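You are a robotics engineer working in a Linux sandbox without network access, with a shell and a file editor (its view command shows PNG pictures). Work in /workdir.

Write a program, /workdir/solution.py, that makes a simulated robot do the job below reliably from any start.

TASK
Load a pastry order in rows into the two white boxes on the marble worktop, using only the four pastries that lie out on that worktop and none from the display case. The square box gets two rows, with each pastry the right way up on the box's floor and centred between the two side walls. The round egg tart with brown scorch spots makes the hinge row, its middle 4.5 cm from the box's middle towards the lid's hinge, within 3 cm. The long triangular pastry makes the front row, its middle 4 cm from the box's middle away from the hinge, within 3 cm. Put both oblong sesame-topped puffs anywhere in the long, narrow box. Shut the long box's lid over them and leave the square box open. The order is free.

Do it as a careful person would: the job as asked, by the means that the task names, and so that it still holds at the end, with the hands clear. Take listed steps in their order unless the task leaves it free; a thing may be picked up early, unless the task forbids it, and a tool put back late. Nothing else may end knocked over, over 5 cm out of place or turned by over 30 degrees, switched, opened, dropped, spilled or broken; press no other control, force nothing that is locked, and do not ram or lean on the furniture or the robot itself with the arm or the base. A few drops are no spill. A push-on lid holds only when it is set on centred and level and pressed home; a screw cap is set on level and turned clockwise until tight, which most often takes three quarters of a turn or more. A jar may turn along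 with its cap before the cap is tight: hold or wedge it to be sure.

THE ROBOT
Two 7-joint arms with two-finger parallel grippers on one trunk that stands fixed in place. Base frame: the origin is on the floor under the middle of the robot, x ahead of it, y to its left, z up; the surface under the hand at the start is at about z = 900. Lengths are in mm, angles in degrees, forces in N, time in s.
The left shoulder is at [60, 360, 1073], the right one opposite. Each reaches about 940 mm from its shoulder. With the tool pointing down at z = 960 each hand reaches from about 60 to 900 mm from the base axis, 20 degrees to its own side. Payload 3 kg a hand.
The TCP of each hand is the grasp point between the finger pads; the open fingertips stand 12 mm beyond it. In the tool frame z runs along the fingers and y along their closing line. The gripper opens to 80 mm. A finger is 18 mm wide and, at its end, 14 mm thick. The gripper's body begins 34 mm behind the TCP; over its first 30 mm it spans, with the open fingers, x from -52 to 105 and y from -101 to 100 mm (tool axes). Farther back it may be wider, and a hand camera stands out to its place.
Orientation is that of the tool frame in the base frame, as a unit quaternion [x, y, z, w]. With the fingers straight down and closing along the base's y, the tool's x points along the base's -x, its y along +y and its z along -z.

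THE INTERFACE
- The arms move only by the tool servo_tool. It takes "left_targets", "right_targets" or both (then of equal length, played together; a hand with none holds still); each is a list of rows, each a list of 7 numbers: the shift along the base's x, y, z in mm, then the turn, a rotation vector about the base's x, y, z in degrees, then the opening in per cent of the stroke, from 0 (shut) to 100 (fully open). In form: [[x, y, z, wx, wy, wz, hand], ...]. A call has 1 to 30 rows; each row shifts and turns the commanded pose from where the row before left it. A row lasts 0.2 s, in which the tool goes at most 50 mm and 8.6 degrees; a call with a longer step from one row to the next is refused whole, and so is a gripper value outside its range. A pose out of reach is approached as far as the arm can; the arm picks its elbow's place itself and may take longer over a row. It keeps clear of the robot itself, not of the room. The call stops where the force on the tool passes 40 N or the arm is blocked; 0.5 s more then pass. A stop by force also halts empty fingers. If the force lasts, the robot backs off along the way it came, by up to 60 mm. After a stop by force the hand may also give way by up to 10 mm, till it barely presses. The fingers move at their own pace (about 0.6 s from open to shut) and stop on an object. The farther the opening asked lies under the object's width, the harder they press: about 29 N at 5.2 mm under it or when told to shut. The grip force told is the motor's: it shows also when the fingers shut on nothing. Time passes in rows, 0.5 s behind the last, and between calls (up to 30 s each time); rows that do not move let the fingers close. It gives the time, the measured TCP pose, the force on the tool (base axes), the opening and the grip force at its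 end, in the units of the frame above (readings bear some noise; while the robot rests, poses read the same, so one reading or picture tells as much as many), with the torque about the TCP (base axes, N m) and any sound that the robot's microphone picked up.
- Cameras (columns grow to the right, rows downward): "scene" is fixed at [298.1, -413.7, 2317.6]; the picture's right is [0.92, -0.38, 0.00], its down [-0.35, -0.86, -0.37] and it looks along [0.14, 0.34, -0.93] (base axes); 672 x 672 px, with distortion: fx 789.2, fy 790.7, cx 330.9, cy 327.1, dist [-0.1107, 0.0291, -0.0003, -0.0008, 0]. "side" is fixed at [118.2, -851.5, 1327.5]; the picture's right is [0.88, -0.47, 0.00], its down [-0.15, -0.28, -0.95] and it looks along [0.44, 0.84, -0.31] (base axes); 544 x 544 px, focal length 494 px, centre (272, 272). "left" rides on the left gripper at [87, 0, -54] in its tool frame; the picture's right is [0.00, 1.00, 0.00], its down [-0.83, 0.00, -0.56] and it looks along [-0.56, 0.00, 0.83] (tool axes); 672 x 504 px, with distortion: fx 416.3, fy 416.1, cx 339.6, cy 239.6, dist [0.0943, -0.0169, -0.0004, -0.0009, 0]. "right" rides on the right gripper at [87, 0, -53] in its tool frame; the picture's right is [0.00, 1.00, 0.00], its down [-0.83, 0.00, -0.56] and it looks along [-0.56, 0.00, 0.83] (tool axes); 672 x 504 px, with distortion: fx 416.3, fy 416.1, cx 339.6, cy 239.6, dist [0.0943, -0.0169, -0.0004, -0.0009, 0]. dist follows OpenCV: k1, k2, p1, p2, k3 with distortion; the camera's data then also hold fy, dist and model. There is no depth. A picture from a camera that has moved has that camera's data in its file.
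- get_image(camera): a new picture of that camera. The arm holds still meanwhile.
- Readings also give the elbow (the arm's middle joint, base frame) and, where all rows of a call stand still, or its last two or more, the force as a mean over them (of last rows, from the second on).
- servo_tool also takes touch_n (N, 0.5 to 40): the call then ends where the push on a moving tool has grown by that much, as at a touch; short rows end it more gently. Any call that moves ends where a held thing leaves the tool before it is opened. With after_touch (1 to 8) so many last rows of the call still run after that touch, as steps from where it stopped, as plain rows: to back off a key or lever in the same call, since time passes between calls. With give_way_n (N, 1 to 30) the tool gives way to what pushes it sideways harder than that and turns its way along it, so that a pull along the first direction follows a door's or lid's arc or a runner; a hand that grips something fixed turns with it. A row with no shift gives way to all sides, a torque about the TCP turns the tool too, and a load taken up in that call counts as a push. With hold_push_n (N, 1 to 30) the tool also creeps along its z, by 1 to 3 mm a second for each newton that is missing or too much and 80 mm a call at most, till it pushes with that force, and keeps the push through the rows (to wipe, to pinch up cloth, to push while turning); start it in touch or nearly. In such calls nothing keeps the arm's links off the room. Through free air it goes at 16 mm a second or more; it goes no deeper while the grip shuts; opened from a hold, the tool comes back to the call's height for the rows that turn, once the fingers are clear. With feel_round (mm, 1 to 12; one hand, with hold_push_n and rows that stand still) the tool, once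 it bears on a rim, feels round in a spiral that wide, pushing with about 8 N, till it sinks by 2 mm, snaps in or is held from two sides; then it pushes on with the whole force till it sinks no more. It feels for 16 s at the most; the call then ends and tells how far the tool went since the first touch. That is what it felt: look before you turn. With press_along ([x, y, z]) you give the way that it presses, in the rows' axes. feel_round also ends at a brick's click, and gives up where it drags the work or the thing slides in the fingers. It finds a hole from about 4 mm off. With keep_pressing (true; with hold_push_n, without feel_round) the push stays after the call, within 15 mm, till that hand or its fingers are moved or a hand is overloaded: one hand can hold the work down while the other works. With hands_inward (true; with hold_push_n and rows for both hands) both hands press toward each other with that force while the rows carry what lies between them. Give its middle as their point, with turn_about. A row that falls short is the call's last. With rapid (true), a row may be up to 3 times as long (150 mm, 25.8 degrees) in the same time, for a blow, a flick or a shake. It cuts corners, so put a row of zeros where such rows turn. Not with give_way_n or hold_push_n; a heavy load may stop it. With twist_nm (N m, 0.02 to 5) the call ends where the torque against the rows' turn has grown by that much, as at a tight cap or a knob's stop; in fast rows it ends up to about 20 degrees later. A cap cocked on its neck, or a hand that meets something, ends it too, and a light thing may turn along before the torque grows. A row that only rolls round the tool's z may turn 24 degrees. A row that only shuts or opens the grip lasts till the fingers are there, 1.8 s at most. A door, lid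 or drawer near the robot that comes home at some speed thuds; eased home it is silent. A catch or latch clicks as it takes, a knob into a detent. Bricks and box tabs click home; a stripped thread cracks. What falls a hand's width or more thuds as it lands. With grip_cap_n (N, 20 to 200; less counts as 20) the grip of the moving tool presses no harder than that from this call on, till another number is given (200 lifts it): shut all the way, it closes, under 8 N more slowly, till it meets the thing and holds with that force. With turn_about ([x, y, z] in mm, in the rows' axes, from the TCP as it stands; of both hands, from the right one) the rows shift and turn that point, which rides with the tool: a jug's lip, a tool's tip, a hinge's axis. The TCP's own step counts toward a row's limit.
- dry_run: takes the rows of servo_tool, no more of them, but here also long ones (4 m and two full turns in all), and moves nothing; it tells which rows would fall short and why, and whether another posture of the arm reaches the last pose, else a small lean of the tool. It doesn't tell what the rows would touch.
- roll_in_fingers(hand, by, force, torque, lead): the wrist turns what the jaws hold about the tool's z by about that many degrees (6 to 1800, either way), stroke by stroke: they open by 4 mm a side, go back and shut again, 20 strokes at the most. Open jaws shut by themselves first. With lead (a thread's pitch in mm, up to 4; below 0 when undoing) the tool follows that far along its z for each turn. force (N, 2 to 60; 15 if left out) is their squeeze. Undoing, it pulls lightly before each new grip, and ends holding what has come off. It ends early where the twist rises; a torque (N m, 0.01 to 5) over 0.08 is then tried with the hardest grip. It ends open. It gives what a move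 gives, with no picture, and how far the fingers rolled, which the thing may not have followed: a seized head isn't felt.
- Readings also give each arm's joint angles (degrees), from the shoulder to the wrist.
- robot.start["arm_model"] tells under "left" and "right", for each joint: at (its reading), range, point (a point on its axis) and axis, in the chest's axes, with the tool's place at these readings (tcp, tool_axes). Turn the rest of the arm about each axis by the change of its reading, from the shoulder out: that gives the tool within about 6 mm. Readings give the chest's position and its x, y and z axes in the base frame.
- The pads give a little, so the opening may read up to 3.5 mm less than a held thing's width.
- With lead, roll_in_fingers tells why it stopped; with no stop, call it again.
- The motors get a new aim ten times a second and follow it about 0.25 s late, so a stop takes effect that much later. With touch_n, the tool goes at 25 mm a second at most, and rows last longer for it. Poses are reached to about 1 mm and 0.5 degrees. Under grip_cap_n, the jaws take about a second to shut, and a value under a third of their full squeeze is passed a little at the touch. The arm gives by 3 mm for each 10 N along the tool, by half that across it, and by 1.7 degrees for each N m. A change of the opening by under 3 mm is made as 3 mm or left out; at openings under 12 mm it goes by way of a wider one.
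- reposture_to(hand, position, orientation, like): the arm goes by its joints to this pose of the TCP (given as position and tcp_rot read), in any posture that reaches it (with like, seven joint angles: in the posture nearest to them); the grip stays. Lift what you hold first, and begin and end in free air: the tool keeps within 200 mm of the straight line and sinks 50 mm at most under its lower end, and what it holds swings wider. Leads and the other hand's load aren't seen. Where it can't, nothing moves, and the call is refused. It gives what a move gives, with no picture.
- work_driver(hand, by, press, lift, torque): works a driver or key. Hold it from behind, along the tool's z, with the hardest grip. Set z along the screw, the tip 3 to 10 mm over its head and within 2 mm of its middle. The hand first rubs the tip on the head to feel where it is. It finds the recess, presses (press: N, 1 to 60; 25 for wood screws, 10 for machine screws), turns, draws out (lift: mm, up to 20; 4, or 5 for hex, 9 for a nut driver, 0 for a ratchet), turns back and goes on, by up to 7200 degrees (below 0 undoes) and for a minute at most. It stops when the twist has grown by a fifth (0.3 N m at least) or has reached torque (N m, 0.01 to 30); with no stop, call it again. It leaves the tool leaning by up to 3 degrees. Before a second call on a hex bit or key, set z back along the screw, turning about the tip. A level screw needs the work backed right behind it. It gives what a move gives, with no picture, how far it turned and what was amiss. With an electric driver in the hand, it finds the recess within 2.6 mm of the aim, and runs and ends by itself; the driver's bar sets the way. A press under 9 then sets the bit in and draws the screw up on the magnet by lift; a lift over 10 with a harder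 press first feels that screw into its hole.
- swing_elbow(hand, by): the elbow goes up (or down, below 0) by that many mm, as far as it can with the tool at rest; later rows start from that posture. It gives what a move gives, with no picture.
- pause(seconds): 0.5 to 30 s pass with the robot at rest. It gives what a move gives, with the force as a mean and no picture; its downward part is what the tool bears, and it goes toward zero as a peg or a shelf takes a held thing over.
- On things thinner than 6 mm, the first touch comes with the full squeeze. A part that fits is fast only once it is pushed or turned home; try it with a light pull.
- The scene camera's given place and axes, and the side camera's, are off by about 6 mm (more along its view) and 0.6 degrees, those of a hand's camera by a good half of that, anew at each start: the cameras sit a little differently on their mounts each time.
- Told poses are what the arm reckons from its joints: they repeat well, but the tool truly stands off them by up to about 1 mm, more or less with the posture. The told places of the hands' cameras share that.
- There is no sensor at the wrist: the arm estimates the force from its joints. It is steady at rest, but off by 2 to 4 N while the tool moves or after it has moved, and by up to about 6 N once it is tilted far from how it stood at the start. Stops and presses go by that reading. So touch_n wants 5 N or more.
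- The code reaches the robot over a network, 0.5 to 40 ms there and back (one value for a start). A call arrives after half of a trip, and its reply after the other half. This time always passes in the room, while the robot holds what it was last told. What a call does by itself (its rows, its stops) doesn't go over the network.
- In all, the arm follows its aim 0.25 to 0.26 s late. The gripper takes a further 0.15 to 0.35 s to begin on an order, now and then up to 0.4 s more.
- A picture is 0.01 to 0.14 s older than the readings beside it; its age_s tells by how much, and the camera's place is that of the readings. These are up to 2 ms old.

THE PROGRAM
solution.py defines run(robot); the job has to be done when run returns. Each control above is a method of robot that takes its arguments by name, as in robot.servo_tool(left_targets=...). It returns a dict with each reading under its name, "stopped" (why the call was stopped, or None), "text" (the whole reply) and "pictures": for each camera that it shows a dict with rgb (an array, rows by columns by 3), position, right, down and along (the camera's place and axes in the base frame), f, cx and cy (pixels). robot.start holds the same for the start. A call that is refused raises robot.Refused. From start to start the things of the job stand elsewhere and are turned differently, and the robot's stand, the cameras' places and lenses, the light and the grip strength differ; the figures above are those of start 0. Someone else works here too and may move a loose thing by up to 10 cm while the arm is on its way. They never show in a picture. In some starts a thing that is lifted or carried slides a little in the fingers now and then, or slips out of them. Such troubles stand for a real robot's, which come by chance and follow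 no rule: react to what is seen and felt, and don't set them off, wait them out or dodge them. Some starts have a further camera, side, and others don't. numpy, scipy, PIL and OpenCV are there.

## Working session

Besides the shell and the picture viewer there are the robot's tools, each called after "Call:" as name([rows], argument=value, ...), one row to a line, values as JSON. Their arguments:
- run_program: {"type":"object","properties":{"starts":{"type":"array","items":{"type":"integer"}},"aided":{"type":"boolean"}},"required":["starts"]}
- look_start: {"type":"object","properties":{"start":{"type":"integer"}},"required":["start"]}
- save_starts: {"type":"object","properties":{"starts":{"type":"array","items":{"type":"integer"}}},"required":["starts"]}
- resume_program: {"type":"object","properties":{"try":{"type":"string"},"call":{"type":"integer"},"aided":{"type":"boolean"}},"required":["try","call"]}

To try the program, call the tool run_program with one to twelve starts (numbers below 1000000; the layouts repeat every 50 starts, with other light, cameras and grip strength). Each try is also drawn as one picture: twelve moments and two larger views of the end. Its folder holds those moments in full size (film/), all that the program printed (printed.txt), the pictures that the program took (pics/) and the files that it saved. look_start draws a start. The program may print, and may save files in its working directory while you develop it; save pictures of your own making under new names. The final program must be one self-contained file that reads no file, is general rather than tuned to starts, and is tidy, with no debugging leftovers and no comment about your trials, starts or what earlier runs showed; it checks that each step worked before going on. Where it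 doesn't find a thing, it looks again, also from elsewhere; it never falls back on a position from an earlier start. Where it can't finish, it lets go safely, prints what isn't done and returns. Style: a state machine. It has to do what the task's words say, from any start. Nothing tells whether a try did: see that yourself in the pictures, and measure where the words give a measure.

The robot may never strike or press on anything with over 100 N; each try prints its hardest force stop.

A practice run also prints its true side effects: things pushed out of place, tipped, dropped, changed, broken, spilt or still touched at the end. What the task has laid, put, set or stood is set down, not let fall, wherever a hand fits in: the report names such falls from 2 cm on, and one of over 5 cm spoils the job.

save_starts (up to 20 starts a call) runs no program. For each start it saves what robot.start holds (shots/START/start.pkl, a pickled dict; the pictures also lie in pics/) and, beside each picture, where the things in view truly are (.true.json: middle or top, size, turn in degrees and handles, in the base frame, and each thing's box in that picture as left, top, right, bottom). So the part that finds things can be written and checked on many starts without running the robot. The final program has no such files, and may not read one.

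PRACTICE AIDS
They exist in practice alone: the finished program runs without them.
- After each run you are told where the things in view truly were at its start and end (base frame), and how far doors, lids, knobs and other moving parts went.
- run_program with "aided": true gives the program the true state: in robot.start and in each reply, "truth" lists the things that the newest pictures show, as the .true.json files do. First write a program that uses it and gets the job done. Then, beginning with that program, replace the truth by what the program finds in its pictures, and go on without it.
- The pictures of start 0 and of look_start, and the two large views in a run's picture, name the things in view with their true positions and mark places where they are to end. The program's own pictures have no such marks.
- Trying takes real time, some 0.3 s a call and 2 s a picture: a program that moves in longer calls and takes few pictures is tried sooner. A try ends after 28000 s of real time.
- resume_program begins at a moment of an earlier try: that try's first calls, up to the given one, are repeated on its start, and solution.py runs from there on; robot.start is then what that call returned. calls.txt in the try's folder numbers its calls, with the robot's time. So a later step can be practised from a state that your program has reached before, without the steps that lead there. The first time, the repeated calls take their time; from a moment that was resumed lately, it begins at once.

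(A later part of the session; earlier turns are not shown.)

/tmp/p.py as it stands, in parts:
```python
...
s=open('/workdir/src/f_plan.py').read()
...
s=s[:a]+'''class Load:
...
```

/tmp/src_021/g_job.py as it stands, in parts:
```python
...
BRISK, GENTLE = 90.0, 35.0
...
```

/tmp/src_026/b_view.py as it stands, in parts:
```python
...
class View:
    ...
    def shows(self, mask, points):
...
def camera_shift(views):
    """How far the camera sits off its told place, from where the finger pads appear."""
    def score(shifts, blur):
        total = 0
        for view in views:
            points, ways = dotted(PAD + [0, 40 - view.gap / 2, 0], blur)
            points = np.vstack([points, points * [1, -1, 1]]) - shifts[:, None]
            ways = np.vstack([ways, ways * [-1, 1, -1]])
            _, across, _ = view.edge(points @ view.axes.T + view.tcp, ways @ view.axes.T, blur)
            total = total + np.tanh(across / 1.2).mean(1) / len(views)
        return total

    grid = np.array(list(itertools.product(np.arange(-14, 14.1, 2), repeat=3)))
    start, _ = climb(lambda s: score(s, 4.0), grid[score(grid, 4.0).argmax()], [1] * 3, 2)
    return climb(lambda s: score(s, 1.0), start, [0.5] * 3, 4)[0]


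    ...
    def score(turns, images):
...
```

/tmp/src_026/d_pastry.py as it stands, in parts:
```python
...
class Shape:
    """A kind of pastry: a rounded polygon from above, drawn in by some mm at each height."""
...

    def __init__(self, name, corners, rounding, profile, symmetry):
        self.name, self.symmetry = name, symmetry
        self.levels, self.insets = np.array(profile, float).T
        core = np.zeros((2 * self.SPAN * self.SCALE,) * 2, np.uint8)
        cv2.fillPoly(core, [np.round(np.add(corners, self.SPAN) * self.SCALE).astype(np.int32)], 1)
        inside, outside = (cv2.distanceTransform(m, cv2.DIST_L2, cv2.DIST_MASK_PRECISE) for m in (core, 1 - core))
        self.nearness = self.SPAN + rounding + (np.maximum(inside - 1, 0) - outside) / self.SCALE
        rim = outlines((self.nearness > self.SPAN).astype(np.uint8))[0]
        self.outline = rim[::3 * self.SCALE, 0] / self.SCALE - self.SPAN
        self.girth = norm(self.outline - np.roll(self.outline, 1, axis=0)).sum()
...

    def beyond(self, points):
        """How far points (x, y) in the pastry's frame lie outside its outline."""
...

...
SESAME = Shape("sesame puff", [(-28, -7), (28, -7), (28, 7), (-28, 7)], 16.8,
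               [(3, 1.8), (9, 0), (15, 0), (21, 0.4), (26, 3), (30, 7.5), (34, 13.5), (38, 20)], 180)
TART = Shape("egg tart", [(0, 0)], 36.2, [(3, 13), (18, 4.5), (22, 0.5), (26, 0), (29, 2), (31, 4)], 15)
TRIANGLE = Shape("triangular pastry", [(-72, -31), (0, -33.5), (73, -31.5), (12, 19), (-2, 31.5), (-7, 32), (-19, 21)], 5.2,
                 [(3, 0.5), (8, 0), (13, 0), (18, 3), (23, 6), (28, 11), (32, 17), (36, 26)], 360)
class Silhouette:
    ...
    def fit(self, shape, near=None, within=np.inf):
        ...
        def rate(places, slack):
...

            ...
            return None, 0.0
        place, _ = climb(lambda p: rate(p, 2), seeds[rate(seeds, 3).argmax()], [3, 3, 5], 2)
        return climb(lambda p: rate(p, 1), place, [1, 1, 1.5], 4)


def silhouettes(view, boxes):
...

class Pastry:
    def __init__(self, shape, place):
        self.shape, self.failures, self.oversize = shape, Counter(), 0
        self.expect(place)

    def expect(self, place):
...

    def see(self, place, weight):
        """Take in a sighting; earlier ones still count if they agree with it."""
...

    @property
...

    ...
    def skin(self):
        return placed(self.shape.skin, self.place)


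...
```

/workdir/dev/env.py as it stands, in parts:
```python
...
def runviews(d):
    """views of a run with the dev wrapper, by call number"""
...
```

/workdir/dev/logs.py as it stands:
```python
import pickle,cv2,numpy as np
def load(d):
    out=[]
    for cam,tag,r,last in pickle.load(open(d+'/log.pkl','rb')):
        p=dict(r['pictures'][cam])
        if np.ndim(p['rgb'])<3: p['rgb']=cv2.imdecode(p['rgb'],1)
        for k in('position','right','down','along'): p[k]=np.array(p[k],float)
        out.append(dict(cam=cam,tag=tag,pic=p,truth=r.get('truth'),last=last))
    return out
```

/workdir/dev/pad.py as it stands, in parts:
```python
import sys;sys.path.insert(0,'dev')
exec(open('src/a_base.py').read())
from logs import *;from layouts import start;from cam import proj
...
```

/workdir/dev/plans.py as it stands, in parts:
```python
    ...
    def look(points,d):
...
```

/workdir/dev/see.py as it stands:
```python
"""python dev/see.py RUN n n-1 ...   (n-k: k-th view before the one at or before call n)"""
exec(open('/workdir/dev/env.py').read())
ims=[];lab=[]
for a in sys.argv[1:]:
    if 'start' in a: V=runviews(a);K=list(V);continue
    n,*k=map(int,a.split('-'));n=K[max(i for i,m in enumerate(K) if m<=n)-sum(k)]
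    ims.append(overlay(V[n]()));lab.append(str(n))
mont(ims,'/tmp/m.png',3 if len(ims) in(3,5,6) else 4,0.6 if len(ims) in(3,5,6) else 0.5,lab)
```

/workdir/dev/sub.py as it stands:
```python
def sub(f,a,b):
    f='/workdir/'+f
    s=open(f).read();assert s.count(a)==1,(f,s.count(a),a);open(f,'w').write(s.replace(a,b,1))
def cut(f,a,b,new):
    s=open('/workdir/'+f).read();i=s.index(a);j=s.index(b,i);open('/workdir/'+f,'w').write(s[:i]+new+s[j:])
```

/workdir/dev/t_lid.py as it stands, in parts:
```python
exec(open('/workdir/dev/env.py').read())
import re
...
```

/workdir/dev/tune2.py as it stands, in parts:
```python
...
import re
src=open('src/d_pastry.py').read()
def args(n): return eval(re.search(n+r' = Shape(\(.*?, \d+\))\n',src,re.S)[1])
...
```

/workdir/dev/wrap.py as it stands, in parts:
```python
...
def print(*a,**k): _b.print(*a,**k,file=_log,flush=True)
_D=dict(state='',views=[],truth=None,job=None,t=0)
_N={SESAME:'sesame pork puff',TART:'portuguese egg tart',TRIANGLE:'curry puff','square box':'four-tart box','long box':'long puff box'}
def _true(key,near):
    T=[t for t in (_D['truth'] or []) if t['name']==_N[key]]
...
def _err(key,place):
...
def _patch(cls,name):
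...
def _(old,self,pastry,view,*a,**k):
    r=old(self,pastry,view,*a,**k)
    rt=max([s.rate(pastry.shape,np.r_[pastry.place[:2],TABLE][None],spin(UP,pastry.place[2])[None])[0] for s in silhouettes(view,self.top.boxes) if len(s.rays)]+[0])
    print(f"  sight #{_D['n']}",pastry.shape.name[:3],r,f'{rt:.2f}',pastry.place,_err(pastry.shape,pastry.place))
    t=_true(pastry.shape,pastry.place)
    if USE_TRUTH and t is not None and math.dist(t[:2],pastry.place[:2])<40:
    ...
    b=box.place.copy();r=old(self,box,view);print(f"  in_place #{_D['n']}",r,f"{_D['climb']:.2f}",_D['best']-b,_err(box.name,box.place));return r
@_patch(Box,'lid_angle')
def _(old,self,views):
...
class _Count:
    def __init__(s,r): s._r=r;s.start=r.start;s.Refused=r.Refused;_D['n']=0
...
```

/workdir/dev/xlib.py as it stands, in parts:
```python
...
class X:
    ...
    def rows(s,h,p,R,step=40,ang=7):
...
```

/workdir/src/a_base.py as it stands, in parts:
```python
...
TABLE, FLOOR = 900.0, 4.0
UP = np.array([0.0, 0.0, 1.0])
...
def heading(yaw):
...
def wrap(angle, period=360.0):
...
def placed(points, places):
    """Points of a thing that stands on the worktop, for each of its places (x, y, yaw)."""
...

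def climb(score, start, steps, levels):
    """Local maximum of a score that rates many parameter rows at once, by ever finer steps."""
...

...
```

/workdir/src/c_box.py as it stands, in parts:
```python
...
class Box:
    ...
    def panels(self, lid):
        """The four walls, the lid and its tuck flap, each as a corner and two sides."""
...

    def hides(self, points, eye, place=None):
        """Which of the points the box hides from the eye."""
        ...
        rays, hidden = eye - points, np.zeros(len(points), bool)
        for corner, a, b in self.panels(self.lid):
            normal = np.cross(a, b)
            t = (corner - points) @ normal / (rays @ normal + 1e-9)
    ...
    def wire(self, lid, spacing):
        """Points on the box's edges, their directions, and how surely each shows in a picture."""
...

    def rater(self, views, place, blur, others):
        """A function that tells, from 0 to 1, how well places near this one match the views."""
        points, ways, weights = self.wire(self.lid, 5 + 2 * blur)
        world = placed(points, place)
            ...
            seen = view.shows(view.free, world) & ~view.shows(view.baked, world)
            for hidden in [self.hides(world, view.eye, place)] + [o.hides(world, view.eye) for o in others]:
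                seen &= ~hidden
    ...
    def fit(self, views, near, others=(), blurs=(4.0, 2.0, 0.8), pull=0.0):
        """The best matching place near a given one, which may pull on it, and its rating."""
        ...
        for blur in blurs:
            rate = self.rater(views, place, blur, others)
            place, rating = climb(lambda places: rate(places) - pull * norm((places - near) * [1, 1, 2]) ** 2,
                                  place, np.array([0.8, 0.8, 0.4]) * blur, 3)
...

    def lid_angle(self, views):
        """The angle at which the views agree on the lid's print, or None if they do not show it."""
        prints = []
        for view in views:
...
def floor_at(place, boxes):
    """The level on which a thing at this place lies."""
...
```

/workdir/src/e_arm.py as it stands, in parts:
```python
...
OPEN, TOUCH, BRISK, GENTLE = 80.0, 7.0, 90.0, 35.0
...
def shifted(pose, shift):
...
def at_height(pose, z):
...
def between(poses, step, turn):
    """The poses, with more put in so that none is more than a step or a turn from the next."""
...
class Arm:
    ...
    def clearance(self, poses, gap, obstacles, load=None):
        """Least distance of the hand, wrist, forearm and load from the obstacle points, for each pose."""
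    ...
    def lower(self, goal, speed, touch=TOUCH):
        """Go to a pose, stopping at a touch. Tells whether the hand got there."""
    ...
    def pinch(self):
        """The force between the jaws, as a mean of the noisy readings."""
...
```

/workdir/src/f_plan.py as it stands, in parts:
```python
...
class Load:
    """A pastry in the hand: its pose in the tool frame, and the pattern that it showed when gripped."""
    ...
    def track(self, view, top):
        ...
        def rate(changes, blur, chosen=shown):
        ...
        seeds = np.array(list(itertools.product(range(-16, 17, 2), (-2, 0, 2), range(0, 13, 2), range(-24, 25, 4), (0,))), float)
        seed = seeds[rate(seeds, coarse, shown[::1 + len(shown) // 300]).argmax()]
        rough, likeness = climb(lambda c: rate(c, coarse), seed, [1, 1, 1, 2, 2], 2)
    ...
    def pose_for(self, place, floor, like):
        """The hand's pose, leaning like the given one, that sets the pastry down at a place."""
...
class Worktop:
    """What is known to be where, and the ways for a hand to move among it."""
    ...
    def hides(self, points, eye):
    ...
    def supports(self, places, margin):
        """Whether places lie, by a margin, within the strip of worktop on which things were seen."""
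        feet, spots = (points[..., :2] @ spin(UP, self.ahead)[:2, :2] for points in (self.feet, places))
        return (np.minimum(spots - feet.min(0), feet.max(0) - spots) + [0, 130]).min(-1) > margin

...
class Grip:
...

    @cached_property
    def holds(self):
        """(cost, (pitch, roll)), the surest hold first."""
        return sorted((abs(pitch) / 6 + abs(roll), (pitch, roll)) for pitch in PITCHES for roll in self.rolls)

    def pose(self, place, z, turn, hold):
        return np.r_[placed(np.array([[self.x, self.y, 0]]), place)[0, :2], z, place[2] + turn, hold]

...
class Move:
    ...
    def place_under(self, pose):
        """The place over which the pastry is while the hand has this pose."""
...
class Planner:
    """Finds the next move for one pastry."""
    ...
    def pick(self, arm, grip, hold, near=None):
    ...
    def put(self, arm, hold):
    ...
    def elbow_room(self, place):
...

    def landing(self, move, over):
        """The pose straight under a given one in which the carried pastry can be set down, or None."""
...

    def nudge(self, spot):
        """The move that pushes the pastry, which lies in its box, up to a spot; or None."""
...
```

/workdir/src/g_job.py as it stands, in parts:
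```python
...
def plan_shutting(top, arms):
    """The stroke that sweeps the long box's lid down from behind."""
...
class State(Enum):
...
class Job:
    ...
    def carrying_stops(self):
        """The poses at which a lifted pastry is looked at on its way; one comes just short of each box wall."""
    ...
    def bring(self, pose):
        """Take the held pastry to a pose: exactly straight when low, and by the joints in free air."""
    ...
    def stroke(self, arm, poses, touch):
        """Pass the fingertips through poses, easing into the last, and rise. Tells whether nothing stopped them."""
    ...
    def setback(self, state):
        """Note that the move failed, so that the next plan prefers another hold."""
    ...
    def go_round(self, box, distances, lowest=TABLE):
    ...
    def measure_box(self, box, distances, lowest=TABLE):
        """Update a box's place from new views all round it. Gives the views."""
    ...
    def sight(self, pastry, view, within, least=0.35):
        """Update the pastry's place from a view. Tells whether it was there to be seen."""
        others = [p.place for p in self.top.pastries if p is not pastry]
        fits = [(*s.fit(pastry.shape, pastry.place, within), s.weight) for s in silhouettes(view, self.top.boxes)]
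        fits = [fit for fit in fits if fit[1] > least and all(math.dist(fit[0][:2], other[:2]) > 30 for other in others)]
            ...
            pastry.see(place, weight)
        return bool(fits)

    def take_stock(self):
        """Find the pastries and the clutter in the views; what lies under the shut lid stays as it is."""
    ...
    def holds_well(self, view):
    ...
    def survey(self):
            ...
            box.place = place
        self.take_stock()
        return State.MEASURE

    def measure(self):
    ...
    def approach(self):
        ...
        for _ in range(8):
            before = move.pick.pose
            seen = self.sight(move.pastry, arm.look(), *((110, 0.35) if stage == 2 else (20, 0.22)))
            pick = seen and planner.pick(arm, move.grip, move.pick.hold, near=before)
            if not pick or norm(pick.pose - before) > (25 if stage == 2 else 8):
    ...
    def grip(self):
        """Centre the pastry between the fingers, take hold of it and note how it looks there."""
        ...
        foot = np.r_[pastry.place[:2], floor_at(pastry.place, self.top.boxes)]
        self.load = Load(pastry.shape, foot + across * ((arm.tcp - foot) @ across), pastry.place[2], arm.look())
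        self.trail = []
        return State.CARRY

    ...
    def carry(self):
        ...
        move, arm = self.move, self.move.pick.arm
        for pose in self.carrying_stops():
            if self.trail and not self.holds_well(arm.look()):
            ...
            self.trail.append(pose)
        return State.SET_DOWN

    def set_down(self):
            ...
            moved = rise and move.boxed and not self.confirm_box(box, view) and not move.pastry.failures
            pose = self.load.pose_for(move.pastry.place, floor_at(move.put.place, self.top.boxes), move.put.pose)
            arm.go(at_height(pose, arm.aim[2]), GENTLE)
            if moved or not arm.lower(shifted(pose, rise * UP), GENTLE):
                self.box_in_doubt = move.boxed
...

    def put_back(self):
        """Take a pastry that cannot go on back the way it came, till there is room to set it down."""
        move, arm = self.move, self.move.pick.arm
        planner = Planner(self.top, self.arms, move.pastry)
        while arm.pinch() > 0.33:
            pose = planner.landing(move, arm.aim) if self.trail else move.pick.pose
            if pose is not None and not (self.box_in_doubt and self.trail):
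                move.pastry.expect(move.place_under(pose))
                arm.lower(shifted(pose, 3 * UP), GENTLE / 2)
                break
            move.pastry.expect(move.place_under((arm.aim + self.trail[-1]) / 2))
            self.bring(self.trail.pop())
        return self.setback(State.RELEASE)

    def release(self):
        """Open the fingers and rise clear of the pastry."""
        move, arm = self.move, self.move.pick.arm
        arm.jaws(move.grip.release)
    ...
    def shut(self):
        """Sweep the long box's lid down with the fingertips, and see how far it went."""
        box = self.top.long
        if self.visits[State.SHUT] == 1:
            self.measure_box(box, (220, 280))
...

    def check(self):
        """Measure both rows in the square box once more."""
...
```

```bash
cd /workdir && cp -r src /tmp/src_031 && cat > /tmp/e.py <<'E'
import sys;sys.path.insert(0,'/workdir/dev')
from sub import *
sub('src/g_job.py','''    def take_stock(self):''','''    def glimpse(self, pastry, view):
        """Whether a view that shows too little of the pastry's outline at least has it where it should be."""
        skin = pastry.skin
        shown = view.shows(view.free, skin) & ~self.top.hides(skin, view.eye)
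        return (shown & view.shows(view.baked, skin)).mean() > max(0.68 * shown.mean(), 0.1)

    def take_stock(self):''')
sub('src/g_job.py','''            before = move.pick.pose
            seen = self.sight(move.pastry, arm.look(), *((110, 0.35) if stage == 2 else (20, 0.22)))
''','''            before, view = move.pick.pose, arm.look()
            seen = self.sight(move.pastry, view, *((110, 0.35) if stage == 2 else (20, 0.22))) or self.glimpse(move.pastry, view)
''')
sub('src/c_box.py','''    def lid_angle(self, views):
        """The angle at which the views agree on the lid's print, or None if they do not show it."""
''','''    def raised_lid(self, views, others):
        """The angle at which the edges of the open lid match the views best."""
        return max(range(60, 118, 2), key=lambda lid: self.rater(views, self.place, lid, 2.0, others)(self.place[None])[0])

    def lowered_lid(self, views):
        """The angle at which the views agree on the lid's print, or None if they do not show it."""
''')
sub('src/c_box.py','''    def hides(self, points, eye, place=None):''','''    def hides(self, points, eye, place=None, lid=None):''')
sub('src/c_box.py','''        for corner, a, b in self.panels(self.lid):
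            normal''','''        for corner, a, b in self.panels(self.lid if lid is None else lid):
            normal''')
sub('src/c_box.py','''    def rater(self, views, place, blur, others):''','''    def rater(self, views, place, lid, blur, others):''')
sub('src/c_box.py','''self.wire(self.lid, 5 + 2 * blur)''','''self.wire(lid, 5 + 2 * blur)''')
sub('src/c_box.py','''self.hides(world, view.eye, place)]''','''self.hides(world, view.eye, place, lid)]''')
sub('src/c_box.py','''self.rater(views, place, blur, others)
''','''self.rater(views, place, self.lid, blur, others)
''')
cut('src/g_job.py','''        box = self.top.long
        if self.visits[State.SHUT] == 1:''','''    def check(self):''','''        box, others = self.top.long, [self.top.square]
        if self.visits[State.SHUT] == 1:
            box.lid = box.raised_lid(self.measure_box(box, (220, 280)), others)
        self.stroke(*plan_shutting(self.top, self.arms), TOUCH + 3 * self.visits[State.SHUT])
        views = self.go_round(box, (220, 280))
        angle = box.lowered_lid(views)
        box.lid = box.raised_lid(views, others) if angle is None else angle
        return State.CHOOSE

''')
sub('src/f_plan.py','''        """Whether places lie, by a margin, within the strip of worktop on which things were seen."""''','''        """Whether places lie on the worktop by a margin: near where things were seen, and not in front of them all."""''')
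sub('src/f_plan.py','''(np.minimum(spots - feet.min(0), feet.max(0) - spots) + [0, 130]).min(-1) > margin''','''np.minimum(spots - feet.min(0) + [0, 130], feet.max(0) - spots + [90, 130]).min(-1) > margin''')
cut('src/f_plan.py','''    def landing(self, move, over):''','''    def nudge(self, spot):''','''    def landing(self, move, load):
        """The poses that take the carried pastry down to the nearest roomy spot; none if there is no such spot."""
        arm, options = move.pick.arm, []
        for far, way in [(0, 0), *itertools.product((30, 60, 90, 130), range(0, 360, 30))]:
            over = shifted(arm.aim, far * heading(way))
            place = move.place_under(over)
            room, floor = self.elbow_room(place), floor_at(place, self.top.boxes)
            if room > 7 and self.top.supports(place, 20):
                down = at_height(over, move.pick.pose[2] + floor - floor_at(move.pick.place, self.top.boxes))
                cost = far + 3 * max(25 - room, 0) + 15 * (floor - TABLE)
                options += [(cost, [shifted(arm.aim, 40 * UP), shifted(over, 40 * UP), down]),
                            (cost + 60, [over, down])] if far else [(cost, [down])]
        for _, poses in sorted(options, key=lambda option: option[0]):
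            if arm.clearance(between([arm.aim, *poses], 14, 10)[1:], self.grip.release, self.obstacles, load).min() > 0.5:
                return poses
        return []

''')
cut('src/g_job.py','''    def put_back(self):''','''    def release(self):''','''    def put_back(self):
        """Set down a pastry that cannot go on: close by if there is room, else back along the way it came."""
        move, arm = self.move, self.move.pick.arm
        planner, way = Planner(self.top, self.arms, move.pastry), []
        while arm.pinch() > 0.33:
            if not way and len(self.trail) > 2 and not self.box_in_doubt:
                way = planner.landing(move, self.load)
            poses = way or self.trail
            pose = poses.pop(0)
            move.pastry.expect(move.place_under((arm.aim + pose) / 2))
            if not poses:
                arm.lower(shifted(pose, 3 * UP), GENTLE / 2)
                break
            self.bring(pose)
        return self.setback(State.RELEASE)

''')
sub('src/g_job.py','''        self.trail = []
        return State.CARRY''','''        self.trail = [move.pick.pose]
        return State.CARRY''')
cut('src/g_job.py','''        for pose in self.carrying_stops():''','''        return State.SET_DOWN''','''        for i, pose in enumerate(self.carrying_stops()):
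            if i > 0:
                if not self.holds_well(arm.look()):
                    return State.PUT_BACK
                self.trail.insert(0, arm.aim)
            move.pastry.expect(move.place_under((arm.aim + pose) / 2))
            self.bring(pose)
''')
sub('dev/wrap.py',"@_patch(Box,'lid_angle')","@_patch(Box,'raised_lid')\ndef _(old,self,*a):\n    r=old(self,*a);print(f\"  open #{_D['n']}\",r);return r\n@_patch(Box,'lowered_lid')")
E
python /tmp/e.py && grep -n lid_angle dev/*.py; cat dev/plans.py; dev/mk ''
```

```text
exec(open('dev/env.py').read())
def desc(w,t):
    ob=w.obstacles(t.pastry);r=[t.pick.arm.clearance(q.pose[None],g,ob)[0] for q,g in((t.pick,t.grip.wide),(t.put,t.grip.release))]
    k='' if t.boxed else ' '+t.grip.means.name
    if k: k+=str(round(norm((t.put.place-t.pastry.place)[:2])))
    return f"{t.pastry.shape.name[:3]}{k} {t.pick.arm.hand[0]}{t.pick.hold[0]}{'/%d'%t.pick.hold[1] if t.pick.hold[1] else ''} c{t.cost:.0f}"+(f"({r[0]:.0f},{r[1]:.0f})" if t.cost>14 else '')
def simulate(s,w):
    o=[];t0=time.time();job=Job(Fake(s));job.top=w
    for a in job.arms: a.aim=a.lookout(45)
    def go(arm,goal,gap,tag,load=None,without=None,park=True):
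        for a in job.arms:
            if park and a is not arm and norm(a.aim-a.lookout(45))>20: go(a,a.lookout(45),a.gap,'park',park=False)
        arm.gap=gap;t=time.time()
        try:
            R=w.route(arm,arm.aim,goal,w.obstacles(without),load)
            if load and (R[:,2].max()>1030 or len(R)>4 or not all(w.supports(p,-20) for p in R[1:-1])): o.append(f'[{tag} n{len(R)} z{R[:,2].max():.0f} sup{all(w.supports(p,-20) for p in R[1:-1]):d}]')
        except Trouble: o.append(f'NOWAY {tag}')
        if time.time()-t>8: o.append(f'slow {tag} {time.time()-t:.0f}')
        arm.aim=goal
    def look(points,d):
        arm,pose=w.viewpoint(job.arms,points,d,[],TABLE);go(arm,pose,arm.gap,'look')
    try:
      for _ in range(14):
        st=job.choose();job.visits[st]+=1
        if st is State.SHUT:
            arm,P=plan_shutting(w,job.arms);go(arm,P[0],80,'shut');w.long.lid=0;arm.aim=shifted(P[-1],50*UP)
        elif st is State.MAKE_ROOM:
            o.append('ROOM');arm,P=plan_drawing(w,job.arms);go(arm,P[0],80,'room');w.move_box(w.square,w.square.forward(DRAW));arm.aim=shifted(P[-1],50*UP)
        elif st is State.APPROACH:
            m=job.move;arm=m.pick.arm;n=m.pastry.shape.name[:3]
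            if m.cost>14 or not m.boxed and not job.inside(m.pastry): o.append(desc(w,m))
            go(arm,way_out(m.pick.pose)[2],80,'to '+n)
            if m.grip.means is Means.LIFT:
                L=Load.__new__(Load);L.shape=m.pastry.shape;A=tool_axes(m.pick.pose);L.origin=(m.pastry.foot-m.pick.pose[:3])@A;L.axes=A.T@spin(UP,m.pastry.place[2])
                go(arm,way_out(m.put.pose,m.boxed)[2],m.grip.holding,'carry '+n,L,m.pastry)
            m.pastry.place=m.put.place;arm.aim=way_out(m.put.pose,job.inside(m.pastry))[2];arm.gap=m.grip.release;look(m.pastry.skin,(200,260))
        else: break
    except Trouble as e: o.append(f'TROUBLE {e}')
    return ' | '.join(o)+f" {[p.shape.name for p in w.pastries if not job.packed(p)] or ''} {round(time.time()-t0)}"
if __name__=='__main__':
  for s in map(int,sys.argv[1:]): print(s,simulate(s,world(s)[0]),flush=True)
undefined {'trouble', 'tocsr', 'col'} unused set() long []
built
```

```bash
cd /workdir && cat > /tmp/e.py <<'E'
import sys;sys.path.insert(0,'/workdir/dev')
from sub import *
sub('src/a_base.py','''def climb(score''','''def best_of(score, rows):
    """The parameter row that a score rates highest."""
    return rows[np.concatenate([score(rows[i:i + 400]) for i in range(0, len(rows), 400)]).argmax()]


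def climb(score''')
sub('src/b_view.py','grid[score(grid, 4.0).argmax()]','best_of(lambda s: score(s, 4.0), grid)')
sub('src/d_pastry.py','seeds[rate(seeds, 3).argmax()]','best_of(lambda p: rate(p, 3), seeds)')
sub('src/f_plan.py','seeds[rate(seeds, coarse, shown[::1 + len(shown) // 300]).argmax()]','best_of(lambda c: rate(c, coarse, shown[::1 + len(shown) // 300]), seeds)')
sub('src/g_job.py','''            pose = self.load.pose_for(move.pastry.place, floor_at(move.put.place, self.top.boxes), move.put.pose)
''','''            pose = self.load.pose_for(move.pastry.place, floor_at(move.put.place, self.top.boxes), move.put.pose)
            self.trail.insert(0, arm.aim)
''')
sub('src/g_job.py','''        self.take_stock()
        return State.CHOOSE if''','''        self.take_stock()
        self.views = []
        return State.CHOOSE if''')
E
python /tmp/e.py && dev/mk ''
```

```text
undefined {'trouble', 'col', 'tocsr'} unused set() long []
built
```

Call:
run_program(starts=[2], aided=true)

```text
start 2: the program ran to its end; ended at 639 s after 512 calls; force stops 0; side effects: none; picture: runs/032_start2/film.png
truly, at the start (base frame, mm): portuguese egg tart middle [644.0, 502.0, 915.0], turned 82.0 degrees; four-tart box top [664.0, 340.0, 901.0], turned -176.0 degrees; curry puff middle [479.0, 437.0, 918.0], turned -88.0 degrees; sesame pork puff middle [489.0, 169.0, 919.0], turned 143.0 degrees; long puff box top [707.0, 51.0, 901.0], turned 120.0 degrees; sesame pork puff middle [554.0, -131.0, 919.0], turned -52.0 degrees; long puff box lid middle [657.0, 22.0, 1008.0], turned to 98.0 degrees (shut 0.0, open 115.0); four-tart box lid middle [674.0, 209.0, 1038.0], turned to 115.0 degrees (shut 0.0, open 115.0); four-tart box middle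 [664.0, 340.0, 925.0], turned -176.0 degrees; long puff box middle [707.0, 51.0, 926.0], turned 120.0 degrees
truly, at the end (base frame, mm): portuguese egg tart middle [665.0, 332.0, 919.0], turned 47.0 degrees; four-tart box top [661.0, 375.0, 901.0], turned -175.0 degrees; curry puff middle [658.0, 416.0, 922.0], turned 5.0 degrees; sesame pork puff middle [483.0, 227.0, 918.0], turned -177.0 degrees; long puff box top [707.0, 51.0, 901.0], turned 120.0 degrees; sesame pork puff middle [727.0, 19.0, 923.0], turned -152.0 degrees; long puff box lid middle [657.0, 22.0, 1008.0], turned to 98.0 degrees (shut 0.0, open 115.0)
truly, parts that move: long puff box lid turns from 0 (shut) to 115 (open) degrees: 98 at the start, 98 to 98 on the way, 98 at the end; four-tart box lid turns from 0 (shut) to 115 (open) degrees: 115 at the start, 115 to 115 on the way, 115 at the end
```

```bash
cd /workdir && python dev/rep.py 032; dev/lg 032_start2 310 520 x | cut -c1-150
```

```text
032_start2 SURVEY@0 ses:l(-13,0)c8 tri:l(-5,0)c8 triPUSH:l(-9,0)c6 egg:l(-13,0)c5 MAKE_ROOM@316 ses:l(-13,0)c8 !track#377 PUT_BACK@377 ses:l(-18,0)c8 !track#424 PUT_BACK@424 ses:l(-13,0)c10 ses:l(-18,0)c10 ses:l(-18,5)c11 ses:l(-25,0)c12 ses:l(-13,0)c12 ses:l(-18,0)c12 CHECK@493 <Not done: 1 sesame puff not in its place.> <Not done: the long box's lid is not shut.> t639 cpu109 513
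LOCATE call 311 t=405
 in_place #316 True 0.51 [-0.3 0.3 0. ] err [0. 0.5 0.6] z 901 tilt 0
 sight #316 egg True 0.73 [666.9 295.1 274.6] err [-0.1 1.1 0. ] z 919 tilt 0
CHOOSE call 316 t=410
MAKE_ROOM call 316 t=410
 box #338 square box 0.52 [661.8 375. 184.6] lid 115 changed [0.4 1.6 0. ] err [ 0.8 -0. -0.4] z 901 tilt 0 [115.0]
CHOOSE call 338 t=448
 move sesame puff boxed left (-13, 0) cost 0.2 7.9 [486.4 172. 141.4] -> [687.9 83.9 210. ] cpu 3
APPROACH call 338 t=448
 sight #346 ses True 0.99 [487.5 170.8 143.1] err [-1.5 1.8 0.1] z 919 tilt 0
 sight #348 ses True 1.03 [488. 170.4 143.2] err [-1. 1.4 0.2] z 919 tilt 0
GRIP call 349 t=463
 pinch 2.16 gap 42.8
CARRY call 372 t=483
 track #374 True 0.98 z 934 tilt 0 err [-1.6 -0.1 0.3] z 934 tilt 0
 track #377 False 0.04 z 988 tilt 0 err [ 0.6 1.6 -21.8] z 919 tilt 0
PUT_BACK call 377 t=488
 pinch 0.04 gap 42.2
RELEASE call 381 t=492
LOCATE call 383 t=495
 sight #388 ses True 0.93 [478.5 175. 164.6] err [-1.5 1. -0.4] z 919 tilt 0
CHOOSE call 388 t=500
 move sesame puff boxed left (-18, 0) cost 0.2 7.9 [478.5 175. 164.6] -> [687.9 83.9 210. ] cpu 3
APPROACH call 388 t=500
 sight #393 ses True 1.00 [478.8 174.7 165. ] err [-1.2 0.7 0. ] z 919 tilt 0
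 sight #395 ses True 1.12 [479.2 174.6 164.8] err [-0.8 0.6 -0.2] z 919 tilt 0
GRIP call 396 t=511
 pinch 2.42 gap 42.8
CARRY call 419 t=531
 track #421 True 0.98 z 935 tilt 1 err [-0.9 0.8 -0.2] z 935 tilt 0
 track #424 False 0.00 z 987 tilt 1 err [-16.1 -49.8 -18.1] z 918 tilt 170
PUT_BACK call 424 t=536
 pinch 0.08 gap 42.2
RELEASE call 428 t=540
LOCATE call 430 t=543
 sight #435 ses True 0.76 [484.6 227.7 183.2] err [1.6 0.7 0.2] z 918 tilt 170
CHOOSE call 435 t=548
 move sesame puff boxed left (-13, 0) cost 0.2 9.9 [484.6 227.7 183.2] -> [687.9 83.9 210. ] cpu 3
APPROACH call 435 t=548
 sight #440 ses True 0.50 [488.6 226.7 188. ] err [ 5.6 -0.3 5. ] z 918 tilt 170
 sight #442 ses True 0.48 [490.2 227. 188.6] err [ 7.2 -0. 5.6] z 918 tilt 170
 sight #444 ses True 0.56 [492.5 237. 186. ] err [ 9.5 10. 3. ] z 918 tilt 170
CHOOSE call 445 t=560
 move sesame puff boxed left (-18, 0) cost 0.2 9.9 [492.5 237. 186. ] -> [687.9 83.9 210. ] cpu 3
APPROACH call 445 t=560
 sight #448 ses True 0.51 [489. 225. 187.4] err [ 6. -2. 4.4] z 918 tilt 170
 sight #450 ses True 0.45 [489.1 228.1 179.5] err [ 6.1 1.1 -3.5] z 918 tilt 170
 sight #452 ses True 0.55 [489.6 228.7 181.2] err [ 6.6 1.7 -1.8] z 918 tilt 170
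 sight #454 ses True 0.52 [489.8 228.3 202.6] err [ 6.8 1.3 19.6] z 918 tilt 170
CHOOSE call 455 t=570
 move sesame puff boxed left (-18, 5) cost 0.3 11.1 [489.8 228.3 202.6] -> [687.9 83.9 210. ] cpu 4
APPROACH call 455 t=570
 sight #458 ses True 0.43 [489.6 229.4 175.7] err [ 6.6 2.4 -7.3] z 918 tilt 170
CHOOSE call 459 t=577
 move sesame puff boxed left (-25, 0) cost 0.3 11.7 [489.6 229.4 175.7] -> [687.9 83.9 210. ] cpu 4
APPROACH call 459 t=577
 sight #462 ses True 0.37 [489.8 227.8 191.8] err [6.8 0.8 8.8] z 918 tilt 170
 sight #464 ses True 0.44 [490.3 229.7 181. ] err [ 7.3 2.7 -2. ] z 918 tilt 170
 sight #466 ses True 0.41 [490.4 228.6 191.6] err [7.4 1.6 8.6] z 918 tilt 170
 sight #468 ses True 0.52 [490.7 229.3 175.3] err [ 7.7 2.3 -7.7] z 918 tilt 170
 sight #470 ses True 0.32 [490.4 227.8 191.8] err [7.4 0.8 8.8] z 918 tilt 170
 sight #472 ses True 0.36 [490.8 229.7 181.6] err [ 7.8 2.7 -1.4] z 918 tilt 170
 sight #474 ses True 0.57 [490.9 229.5 181.4] err [ 7.9 2.5 -1.6] z 918 tilt 170
 sight #476 ses True 1.14 [493.5 229.1 221. ] err [10.5 2.1 38. ] z 918 tilt 170
CHOOSE call 477 t=593
 move sesame puff boxed left (-13, 0) cost 0.3 11.9 [493.5 229.1 221. ] -> [687.9 83.9 210. ] cpu 4
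APPROACH call 477 t=593
 sight #480 ses True 0.56 [490.7 237.2 173.8] err [ 7.7 10.2 -9.2] z 918 tilt 170
CHOOSE call 481 t=600
 move sesame puff boxed left (-18, 0) cost 0.2 11.9 [490.7 237.2 173.8] -> [687.9 83.9 210. ] cpu 4
APPROACH call 481 t=600
 sight #484 ses True 0.54 [489. 222.9 191.2] err [ 6. -4.1 8.2] z 918 tilt 170
 sight #486 ses True 0.56 [489.8 231.7 177.4] err [ 6.8 4.7 -5.6] z 918 tilt 170
 sight #488 ses True 0.34 [489.3 227.3 190.2] err [6.3 0.3 7.2] z 918 tilt 170
 sight #490 ses True 0.47 [489.7 227.2 186.1] err [6.7 0.2 3.1] z 918 tilt 170
 sight #492 ses True 0.57 [509.1 230.6 211.6] err [26.1 3.6 28.6] z 918 tilt 170
CHOOSE call 493 t=614
CHECK call 493 t=614
 box #507 square box 0.48 [661.7 375.3 184.7] lid 115 changed [-0.1 0.3 0.1] err [ 0.7 0.3 -0.3] z 901 tilt 0 [115.0]
 sight #507 egg True 0.84 [664.9 331.8 274.7] err [-0.1 -0.2 0. ] z 919 tilt 0
 sight #507 tri True 0.74 [659.3 416. 365.2] err [ 1.3 -0. 0.2] z 922 tilt 0
FINISH call 507 t=631
Not done: 1 sesame puff not in its place.
Not done: the long box's lid is not shut.
END calls 512 t 639.4 cpu 109.399683321 MB 513
```

```bash
cd /workdir && export OMP_NUM_THREADS=1 OPENBLAS_NUM_THREADS=1 && python dev/see.py 032_start2 421 424 435 440 444 464
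```

```text
(no output)
```

View /tmp/m.png

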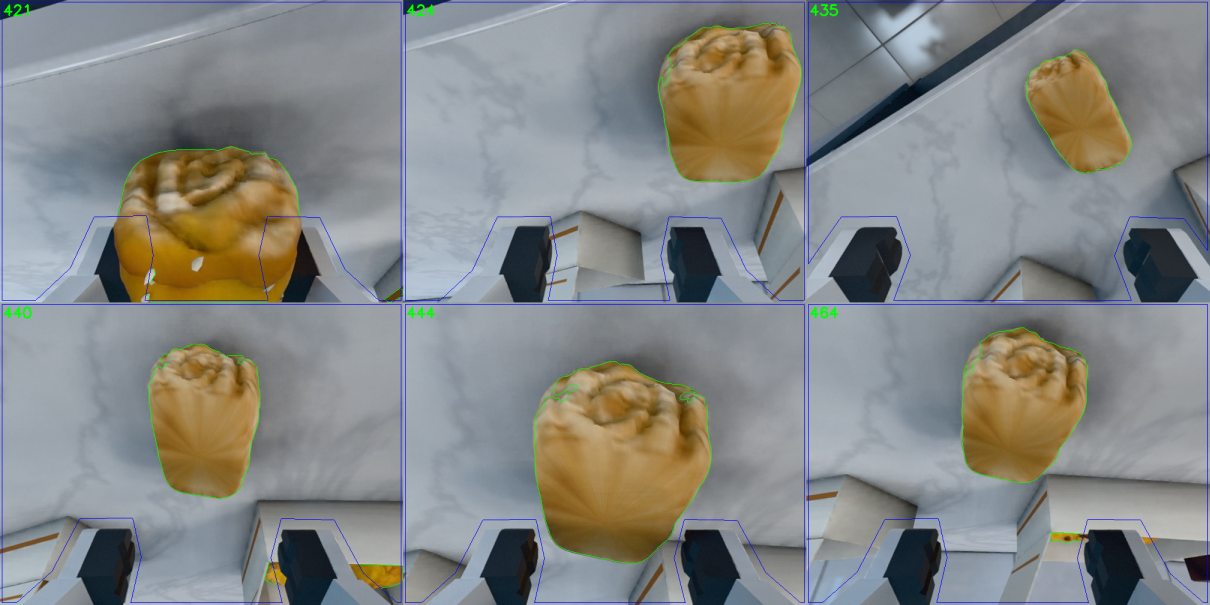

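```bash
cd /workdir && dev/lg 032_start2 366 378 | cut -c1-170; dev/lg 032_start2 412 425 | cut -c1-170; echo; dev/lg 028_start15 338 350 | cut -c1-170;  dev/lg 028_start15 386 398 | cut -c1-170; sed -n '372,378p' runs/032_start2/calls.txt | cut -c1-300; cat runs/032_start2/printed.txt
```

```text
 sink #367 True 920.4 42.8 1.9
 pinch 2.16 gap 42.8
CARRY call 372 t=483
 >373 l [488, 170, 936, -37, -13, 0] off 0.8 0.2 el 1 F [ 1.2 -0.1 -1.5] gap 42.8 sq 1.8
 track #374 True 0.98 z 934 tilt 0 err [-1.6 -0.1 0.3] z 934 tilt 0
 STOP stopped in row 5 (left hand): the held thing left the tool; the commanded pose is now the
 >376 l [481, 176, 989, -37, -13, 0] off 0.4 0.3 el 2 F [ 0.3 0.6 -2. ] gap 42.2 sq 0.1
 track #377 False 0.04 z 988 tilt 0 err [ 0.6 1.6 -21.8] z 919 tilt 0
PUT_BACK call 377 t=488
 pinch 0.04 gap 42.2
 sink #414 True 920.0 42.8 2.4
 pinch 2.42 gap 42.8
CARRY call 419 t=531
 >420 l [479, 175, 936, -15, -18, 0] off 0.5 0.5 el 1 F [-0.6 -1. -0.6] gap 42.8 sq 2.3
 track #421 True 0.98 z 935 tilt 1 err [-0.9 0.8 -0.2] z 935 tilt 0
 STOP stopped in row 5 (left hand): the held thing left the tool; the commanded pose is now the
 >423 l [467, 178, 988, -15, -18, 0] off 0.6 0.2 el 3 F [-0.2 0.6 -0.7] gap 42.2 sq 0.1
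 track #424 False 0.00 z 987 tilt 1 err [-16.1 -49.8 -18.1] z 918 tilt 170
PUT_BACK call 424 t=536
 pinch 0.08 gap 42.2

 sink #340 True 920.1 65.5 3.1
 pinch 2.74 gap 65.5
CARRY call 345 t=473
 >346 l [431, 375, 934, 86, 0, 5] off 0.8 0.1 el 3 F [1.8 0.5 0.3] gap 64.8 sq 0.0
 track #347 True 0.64 z 921 tilt 0 err [ 1.3 -2.6 -3.8] z 918 tilt 0
 >348 l [428, 375, 987, 86, 0, 5] off 1.1 0.1 el 4 F [3.2 0.8 0. ] gap 64.8 sq 0.1
 track #349 False 0.21 z 975 tilt 0 err [-1.6 -2.7 -3.8] z 918 tilt 0
PUT_BACK call 349 t=477
 pinch 0.10 gap 64.8
 sink #388 True 919.7 65.9 3.5
 pinch 3.06 gap 65.9
CARRY call 393 t=524
 >394 l [433, 376, 934, -94, 0, -5] off 0.8 0.2 el 4 F [ 1.2 1.5 -0.7] gap 65.9 sq 3.3
 track #395 True 0.84 z 929 tilt 2 err [0. 0.2 0.8] z 929 tilt 2
 >396 l [429, 376, 987, -94, 0, -5] off 0.3 0.2 el 5 F [ 1.2 1.2 -1.2] gap 64.8 sq 0.0
 track #397 False 0.26 z 984 tilt 2 err [-4.2 -1.6 -0.2] z 918 tilt 0
PUT_BACK call 397 t=528
 pinch 0.10 gap 64.8
372 483.4 s get_image
373 485.6 s servo_tool
374 485.6 s get_image
375 487.1 s servo_tool
376 488.0 s servo_tool
377 488.0 s get_image
378 489.3 s pause
```

```bash
cd /workdir && export OMP_NUM_THREADS=1 OPENBLAS_NUM_THREADS=1 && cat > dev/t_up.py <<'E'
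exec(open('/workdir/dev/env.py').read())
import re
def flip(sh,corners,r):
    H=sh.levels[-1];pr=sorted((H-z+1,i) for z,i in zip(sh.levels,sh.insets));return Shape(sh.name,np.multiply(corners,[-1,1]),r,pr,sh.symmetry)
U={SESAME:flip(SESAME,[(-28, -7), (28, -7), (28, 7), (-28, 7)], 16.8),TART:flip(TART,[(0,0)],36.2),TRIANGLE:flip(TRIANGLE,[(-72, -31), (0, -33.5), (73, -31.5), (12, 19), (-2, 31.5), (-7, 32), (-19, 21)], 5.2)}
for d in sys.argv[1:]:
    V=runviews(d);w=Worktop()
    for l in open(f'/workdir/runs/{d}/out.txt'):
        m=re.match(r'  box #(\d+) (\w+) box \S+ \[(.*?)\]',l)
        if m: getattr(w,m[2]).place=np.array(m[3].split(),float)
        if l.startswith('  lid'): w.long.lid=0
        m=re.match(r'  sight #(\d+) (...) (\w+) (\S+) \[(.*?)\] err \[(.*?)\] (.*)',l)
        if m:
            v=V[int(m[1])]();sh={'ses':SESAME,'egg':TART,'tri':TRIANGLE}[m[2]];t=np.array(m[5].split(),float)-np.array(m[6].split(),float);o=''
            for f in (sh,U[sh]):
                p,r=max((s.fit(f,t,40) for s in silhouettes(v,w.boxes)),key=lambda x:x[1],default=(None,0))
                if p is not None: e=p-t;e[2]=0 if sh is TART else wrap(e[2],sh.symmetry);o+=f' | {r:.2f} {e.round(1)}'
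            print(m[1],m[2],f'z{v.tcp[2]:.0f}',m[7],o)
E
python dev/t_up.py 032_start2
```

```text
118 ses z989 z 919 tilt 0  | 0.95 [ 0.9 -1.   0.6] | 0.30 [0.  5.4 1.9]
120 ses z950 z 919 tilt 0  | 1.22 [ 1.8 -1.7 -0.1] | 0.43 [0.6 7.7 2.4]
180 ses z1091 z 923 tilt 0  | 0.94 [-1.1  1.   0.8] | 0.62 [-0.5  1.8  1.6]
188 tri z984 z 918 tilt 0  | 0.78 [-0.  -0.7 -0.7] | 0.37 [7.4 3.7 0.7]
190 tri z945 z 918 tilt 0  | 0.84 [-0.1 -0.7 -0.4] | 0.44 [12.1  1.4  1.7]
242 tri z1031 z 922 tilt 0  | 0.87 [ 0.4  0.2 -0.2] | 0.43 [-3.   8.1  1.2]
248 tri z996 z 922 tilt 0  | 0.60 [ 0.9  1.6 -0.1] | 0.47 [-20.    3.9 140.2]
250 tri z956 z 922 tilt 0  | 0.51 [1.  1.8 0.1] | 0.41 [-26.2   7.7 140. ]
261 tri z1029 z 922 tilt 0  | 0.82 [ 0.3 -0.  -0.4] | 0.35 [-7.9 -3.5  5.9]
265 egg z990 z 915 tilt 0  | 0.97 [-0.1  0.9  0. ] | 0.42 [10. -8.  0.]
267 egg z951 z 915 tilt 0  | 0.99 [0.3 0.7 0. ] | 0.35 [  8.3 -12.3   0. ]
316 egg z1036 z 919 tilt 0  | 0.98 [0.1 1.1 0. ] | 0.36 [-4.6 -7.6  0. ]
346 ses z989 z 919 tilt 0  | 1.00 [-1.1  1.5  0.1] | 0.38 [-4.1  5.9 -1.1]
348 ses z950 z 919 tilt 0  | 1.03 [-0.6  1.2  0.2] | 0.29 [-4.2  7.9 -0.5]
388 ses z1034 z 919 tilt 0  | 0.93 [-1.5  1.  -0.4] | 0.53 [-3.1  3.1  0.9]
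393 ses z988 z 919 tilt 0  | 1.01 [-1.   0.6  0. ] | 0.38 [-6.4  3.8 -0.6]
395 ses z950 z 919 tilt 0  | 1.12 [-0.5  0.5 -0.2] | 0.30 [-7.3  5.9 -1.4]
435 ses z1034 z 918 tilt 170  | 0.76 [1.6 0.7 0.2] | 0.92 [-2.8  0.5  0.2]
440 ses z989 z 918 tilt 170  | 0.55 [ 7.6 -0.8  5. ] | 0.94 [-2.3 -0.3  0.1]
442 ses z989 z 918 tilt 170  | 0.50 [8.9 0.3 5.6] | 0.95 [-2.3 -0.3  0.1]
444 ses z950 z 918 tilt 170  | 0.56 [ 9.5 10.   3. ] | 1.24 [-1.7  0.2  1.6]
448 ses z988 z 918 tilt 170  | 0.51 [ 6.  -2.   4.4] | 0.99 [-2.3 -0.5  0.3]
450 ses z988 z 918 tilt 170  | 0.56 [ 6.4  3.4 -3.5] | 0.94 [-2.4 -0.3  0.1]
452 ses z988 z 918 tilt 170  | 0.56 [ 7.2  2.3 -1.8] | 1.00 [-2.3 -0.2  0.1]
454 ses z950 z 918 tilt 170  | 0.53 [ 7.1  0.7 19.6] | 1.38 [-2.1  0.4  2.4]
458 ses z988 z 918 tilt 170  | 0.57 [ 6.6  4.9 -7.3] | 0.94 [-2.3 -0.1  0.6]
462 ses z986 z 918 tilt 170  | 0.65 [ 7.5 -2.2  8.8] | 1.08 [-2.4  0.1  0.6]
464 ses z987 z 918 tilt 170  | 0.57 [ 9.4  6.8 -2. ] | 1.04 [-1.9 -0.2  0.6]
466 ses z987 z 918 tilt 170  | 0.60 [ 7.9 -0.6  8.6] | 1.08 [-2.   0.1  0.6]
468 ses z986 z 918 tilt 170  | 0.58 [ 8.2  3.8 -7.7] | 1.04 [-2.2 -0.2  0.2]
470 ses z986 z 918 tilt 170  | 0.64 [ 7.4 -2.5  8.8] | 1.09 [-2.4  0.   0.4]
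472 ses z986 z 918 tilt 170  | 0.56 [ 9.4  7.3 -1.4] | 1.06 [-2.1  0.1  0.4]
474 ses z986 z 918 tilt 170  | 0.58 [ 8.4  2.2 -1.6] | 1.08 [-2.1 -0.3  0.4]
476 ses z950 z 918 tilt 170  | 1.28 [14.8  1.2 38. ] | 1.49 [-1.8  1.3  4.1]
480 ses z989 z 918 tilt 170  | 0.56 [ 7.7 10.2 -9.2] | 0.84 [-2.5  0.5 -0.3]
484 ses z988 z 918 tilt 170  | 0.54 [ 6.  -4.1  8.2] | 1.00 [-3.1  0.2  1.1]
486 ses z988 z 918 tilt 170  | 0.56 [ 6.8  4.7 -5.6] | 0.94 [-2.2 -0.1  0.2]
488 ses z988 z 918 tilt 170  | 0.55 [ 6.4 -2.3  7.2] | 1.00 [-2.7 -0.2  0.3]
490 ses z988 z 918 tilt 170  | 0.47 [7.2 0.  3.1] | 0.97 [-2.3 -0.2  0.2]
492 ses z950 z 918 tilt 170  | 0.57 [26.1  3.6 28.6] | 1.38 [-1.5  0.5  2.4]
507 egg z1073 z 919 tilt 0  | 0.68 [-0.5 -0.6  0. ] | 0.40 [-12.5 -13.6   0. ]
507 tri z1073 z 922 tilt 0  | 0.83 [ 0.8  0.8 -0.2] | 0.32 [8.6 2.6 7.8]
```

```bash
cd /workdir && cat > /tmp/e.py <<'E'
import sys;sys.path.insert(0,'/workdir/dev')
from sub import *
sub('src/d_pastry.py','''    def __init__(self, name, corners, rounding, profile, symmetry):
        self.name, self.symmetry = name, symmetry
''','''    def __init__(self, name, corners, rounding, profile, symmetry):
        self.name, self.corners, self.rounding, self.symmetry = name, corners, rounding, symmetry
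''')
sub('src/d_pastry.py','''    def beyond(self, points):''','''    @cached_property
    def upturned(self):
        """The shape of the same pastry when it lies on its top."""
        profile = np.c_[self.size[2] + 1 - self.levels, self.insets][::-1]
        return Shape(self.name, np.multiply(self.corners, [-1, 1]), self.rounding, profile, self.symmetry)

    def beyond(self, points):''')
sub('src/d_pastry.py','''        self.shape, self.failures, self.oversize = shape, Counter(), 0
''','''        self.shape = self.form = shape
        self.failures, self.oversize = Counter(), 0
''')
sub('src/d_pastry.py','''class Pastry:
''','''class Pastry:
    """A pastry of some shape; its form is that shape either way up."""

''')
sub('src/d_pastry.py','placed(self.shape.skin, self.place)','placed(self.form.skin, self.place)')
cut('src/g_job.py','''        fits = [(*s.fit(pastry.shape''','''        return bool(fits)''','''        fits = [(*s.fit(form, pastry.place, within), s.weight, form)
                for s in silhouettes(view, self.top.boxes) for form in (pastry.shape, pastry.shape.upturned)]
        fits = [fit for fit in fits if fit[1] > (least if fit[3] is pastry.form else 0.6)
                and all(math.dist(fit[0][:2], other[:2]) > 30 for other in others)]
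        if fits:
            place, _, weight, pastry.form = max(fits, key=lambda fit: fit[1])
            pastry.see(place, weight)
''')
sub('src/g_job.py','Load(pastry.shape,','Load(pastry.form,')
sub('dev/wrap.py',"s.rate(pastry.shape,","s.rate(pastry.form,")
sub('dev/wrap.py',"pastry.place,_err(pastry.shape,pastry.place))\n","pastry.place,_err(pastry.shape,pastry.place),'UPTURNED'*(pastry.form is not pastry.shape))\n")
sub('dev/wrap.py',"def _true(key,near):","for _k in(SESAME,TART,TRIANGLE): _N[_k.upturned]=_N[_k]\ndef _true(key,near):")
E
python /tmp/e.py && dev/mk 'EXTRA_LOOKS=("grip",)'
```

```text
undefined {'tocsr', 'trouble', 'col'} unused set() long []
built
```

Call:
resume_program(try="032_start2", call=434, aided=true)

```text
start 2: the program ran to its end; ended at 913 s after 280 calls; force stops 0; side effects: none; picture: runs/033_start2/film.png
truly, at the start (base frame, mm): portuguese egg tart middle [644.0, 502.0, 915.0], turned 82.0 degrees; four-tart box top [664.0, 340.0, 901.0], turned -176.0 degrees; curry puff middle [479.0, 437.0, 918.0], turned -88.0 degrees; sesame pork puff middle [489.0, 169.0, 919.0], turned 143.0 degrees; long puff box top [707.0, 51.0, 901.0], turned 120.0 degrees; sesame pork puff middle [554.0, -131.0, 919.0], turned -52.0 degrees; long puff box lid middle [657.0, 22.0, 1008.0], turned to 98.0 degrees (shut 0.0, open 115.0); four-tart box lid middle [674.0, 209.0, 1038.0], turned to 115.0 degrees (shut 0.0, open 115.0); four-tart box middle [664.0, 340.0, 925.0], turned -176.0 degrees; long puff box middle [707.0, 51.0, 926.0], turned 120.0 degrees
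truly, at the end (base frame, mm): portuguese egg tart middle [665.0, 332.0, 919.0], turned 47.0 degrees; four-tart box top [661.0, 375.0, 901.0], turned -175.0 degrees; curry puff middle [658.0, 416.0, 922.0], turned 5.0 degrees; sesame pork puff middle [689.0, 82.0, 922.0], turned 30.0 degrees; sesame pork puff middle [727.0, 19.0, 923.0], turned -152.0 degrees; long puff box lid middle [711.0, 54.0, 952.0], turned to -0.0 degrees (shut 0.0, open 115.0)
truly, parts that move: long puff box lid turns from 0 (shut) to 115 (open) degrees: 98 at the start, -0 to 98 on the way, -0 at the end; four-tart box lid turns from 0 (shut) to 115 (open) degrees: 115 at the start, 115 to 115 on the way, 115 at the end
```

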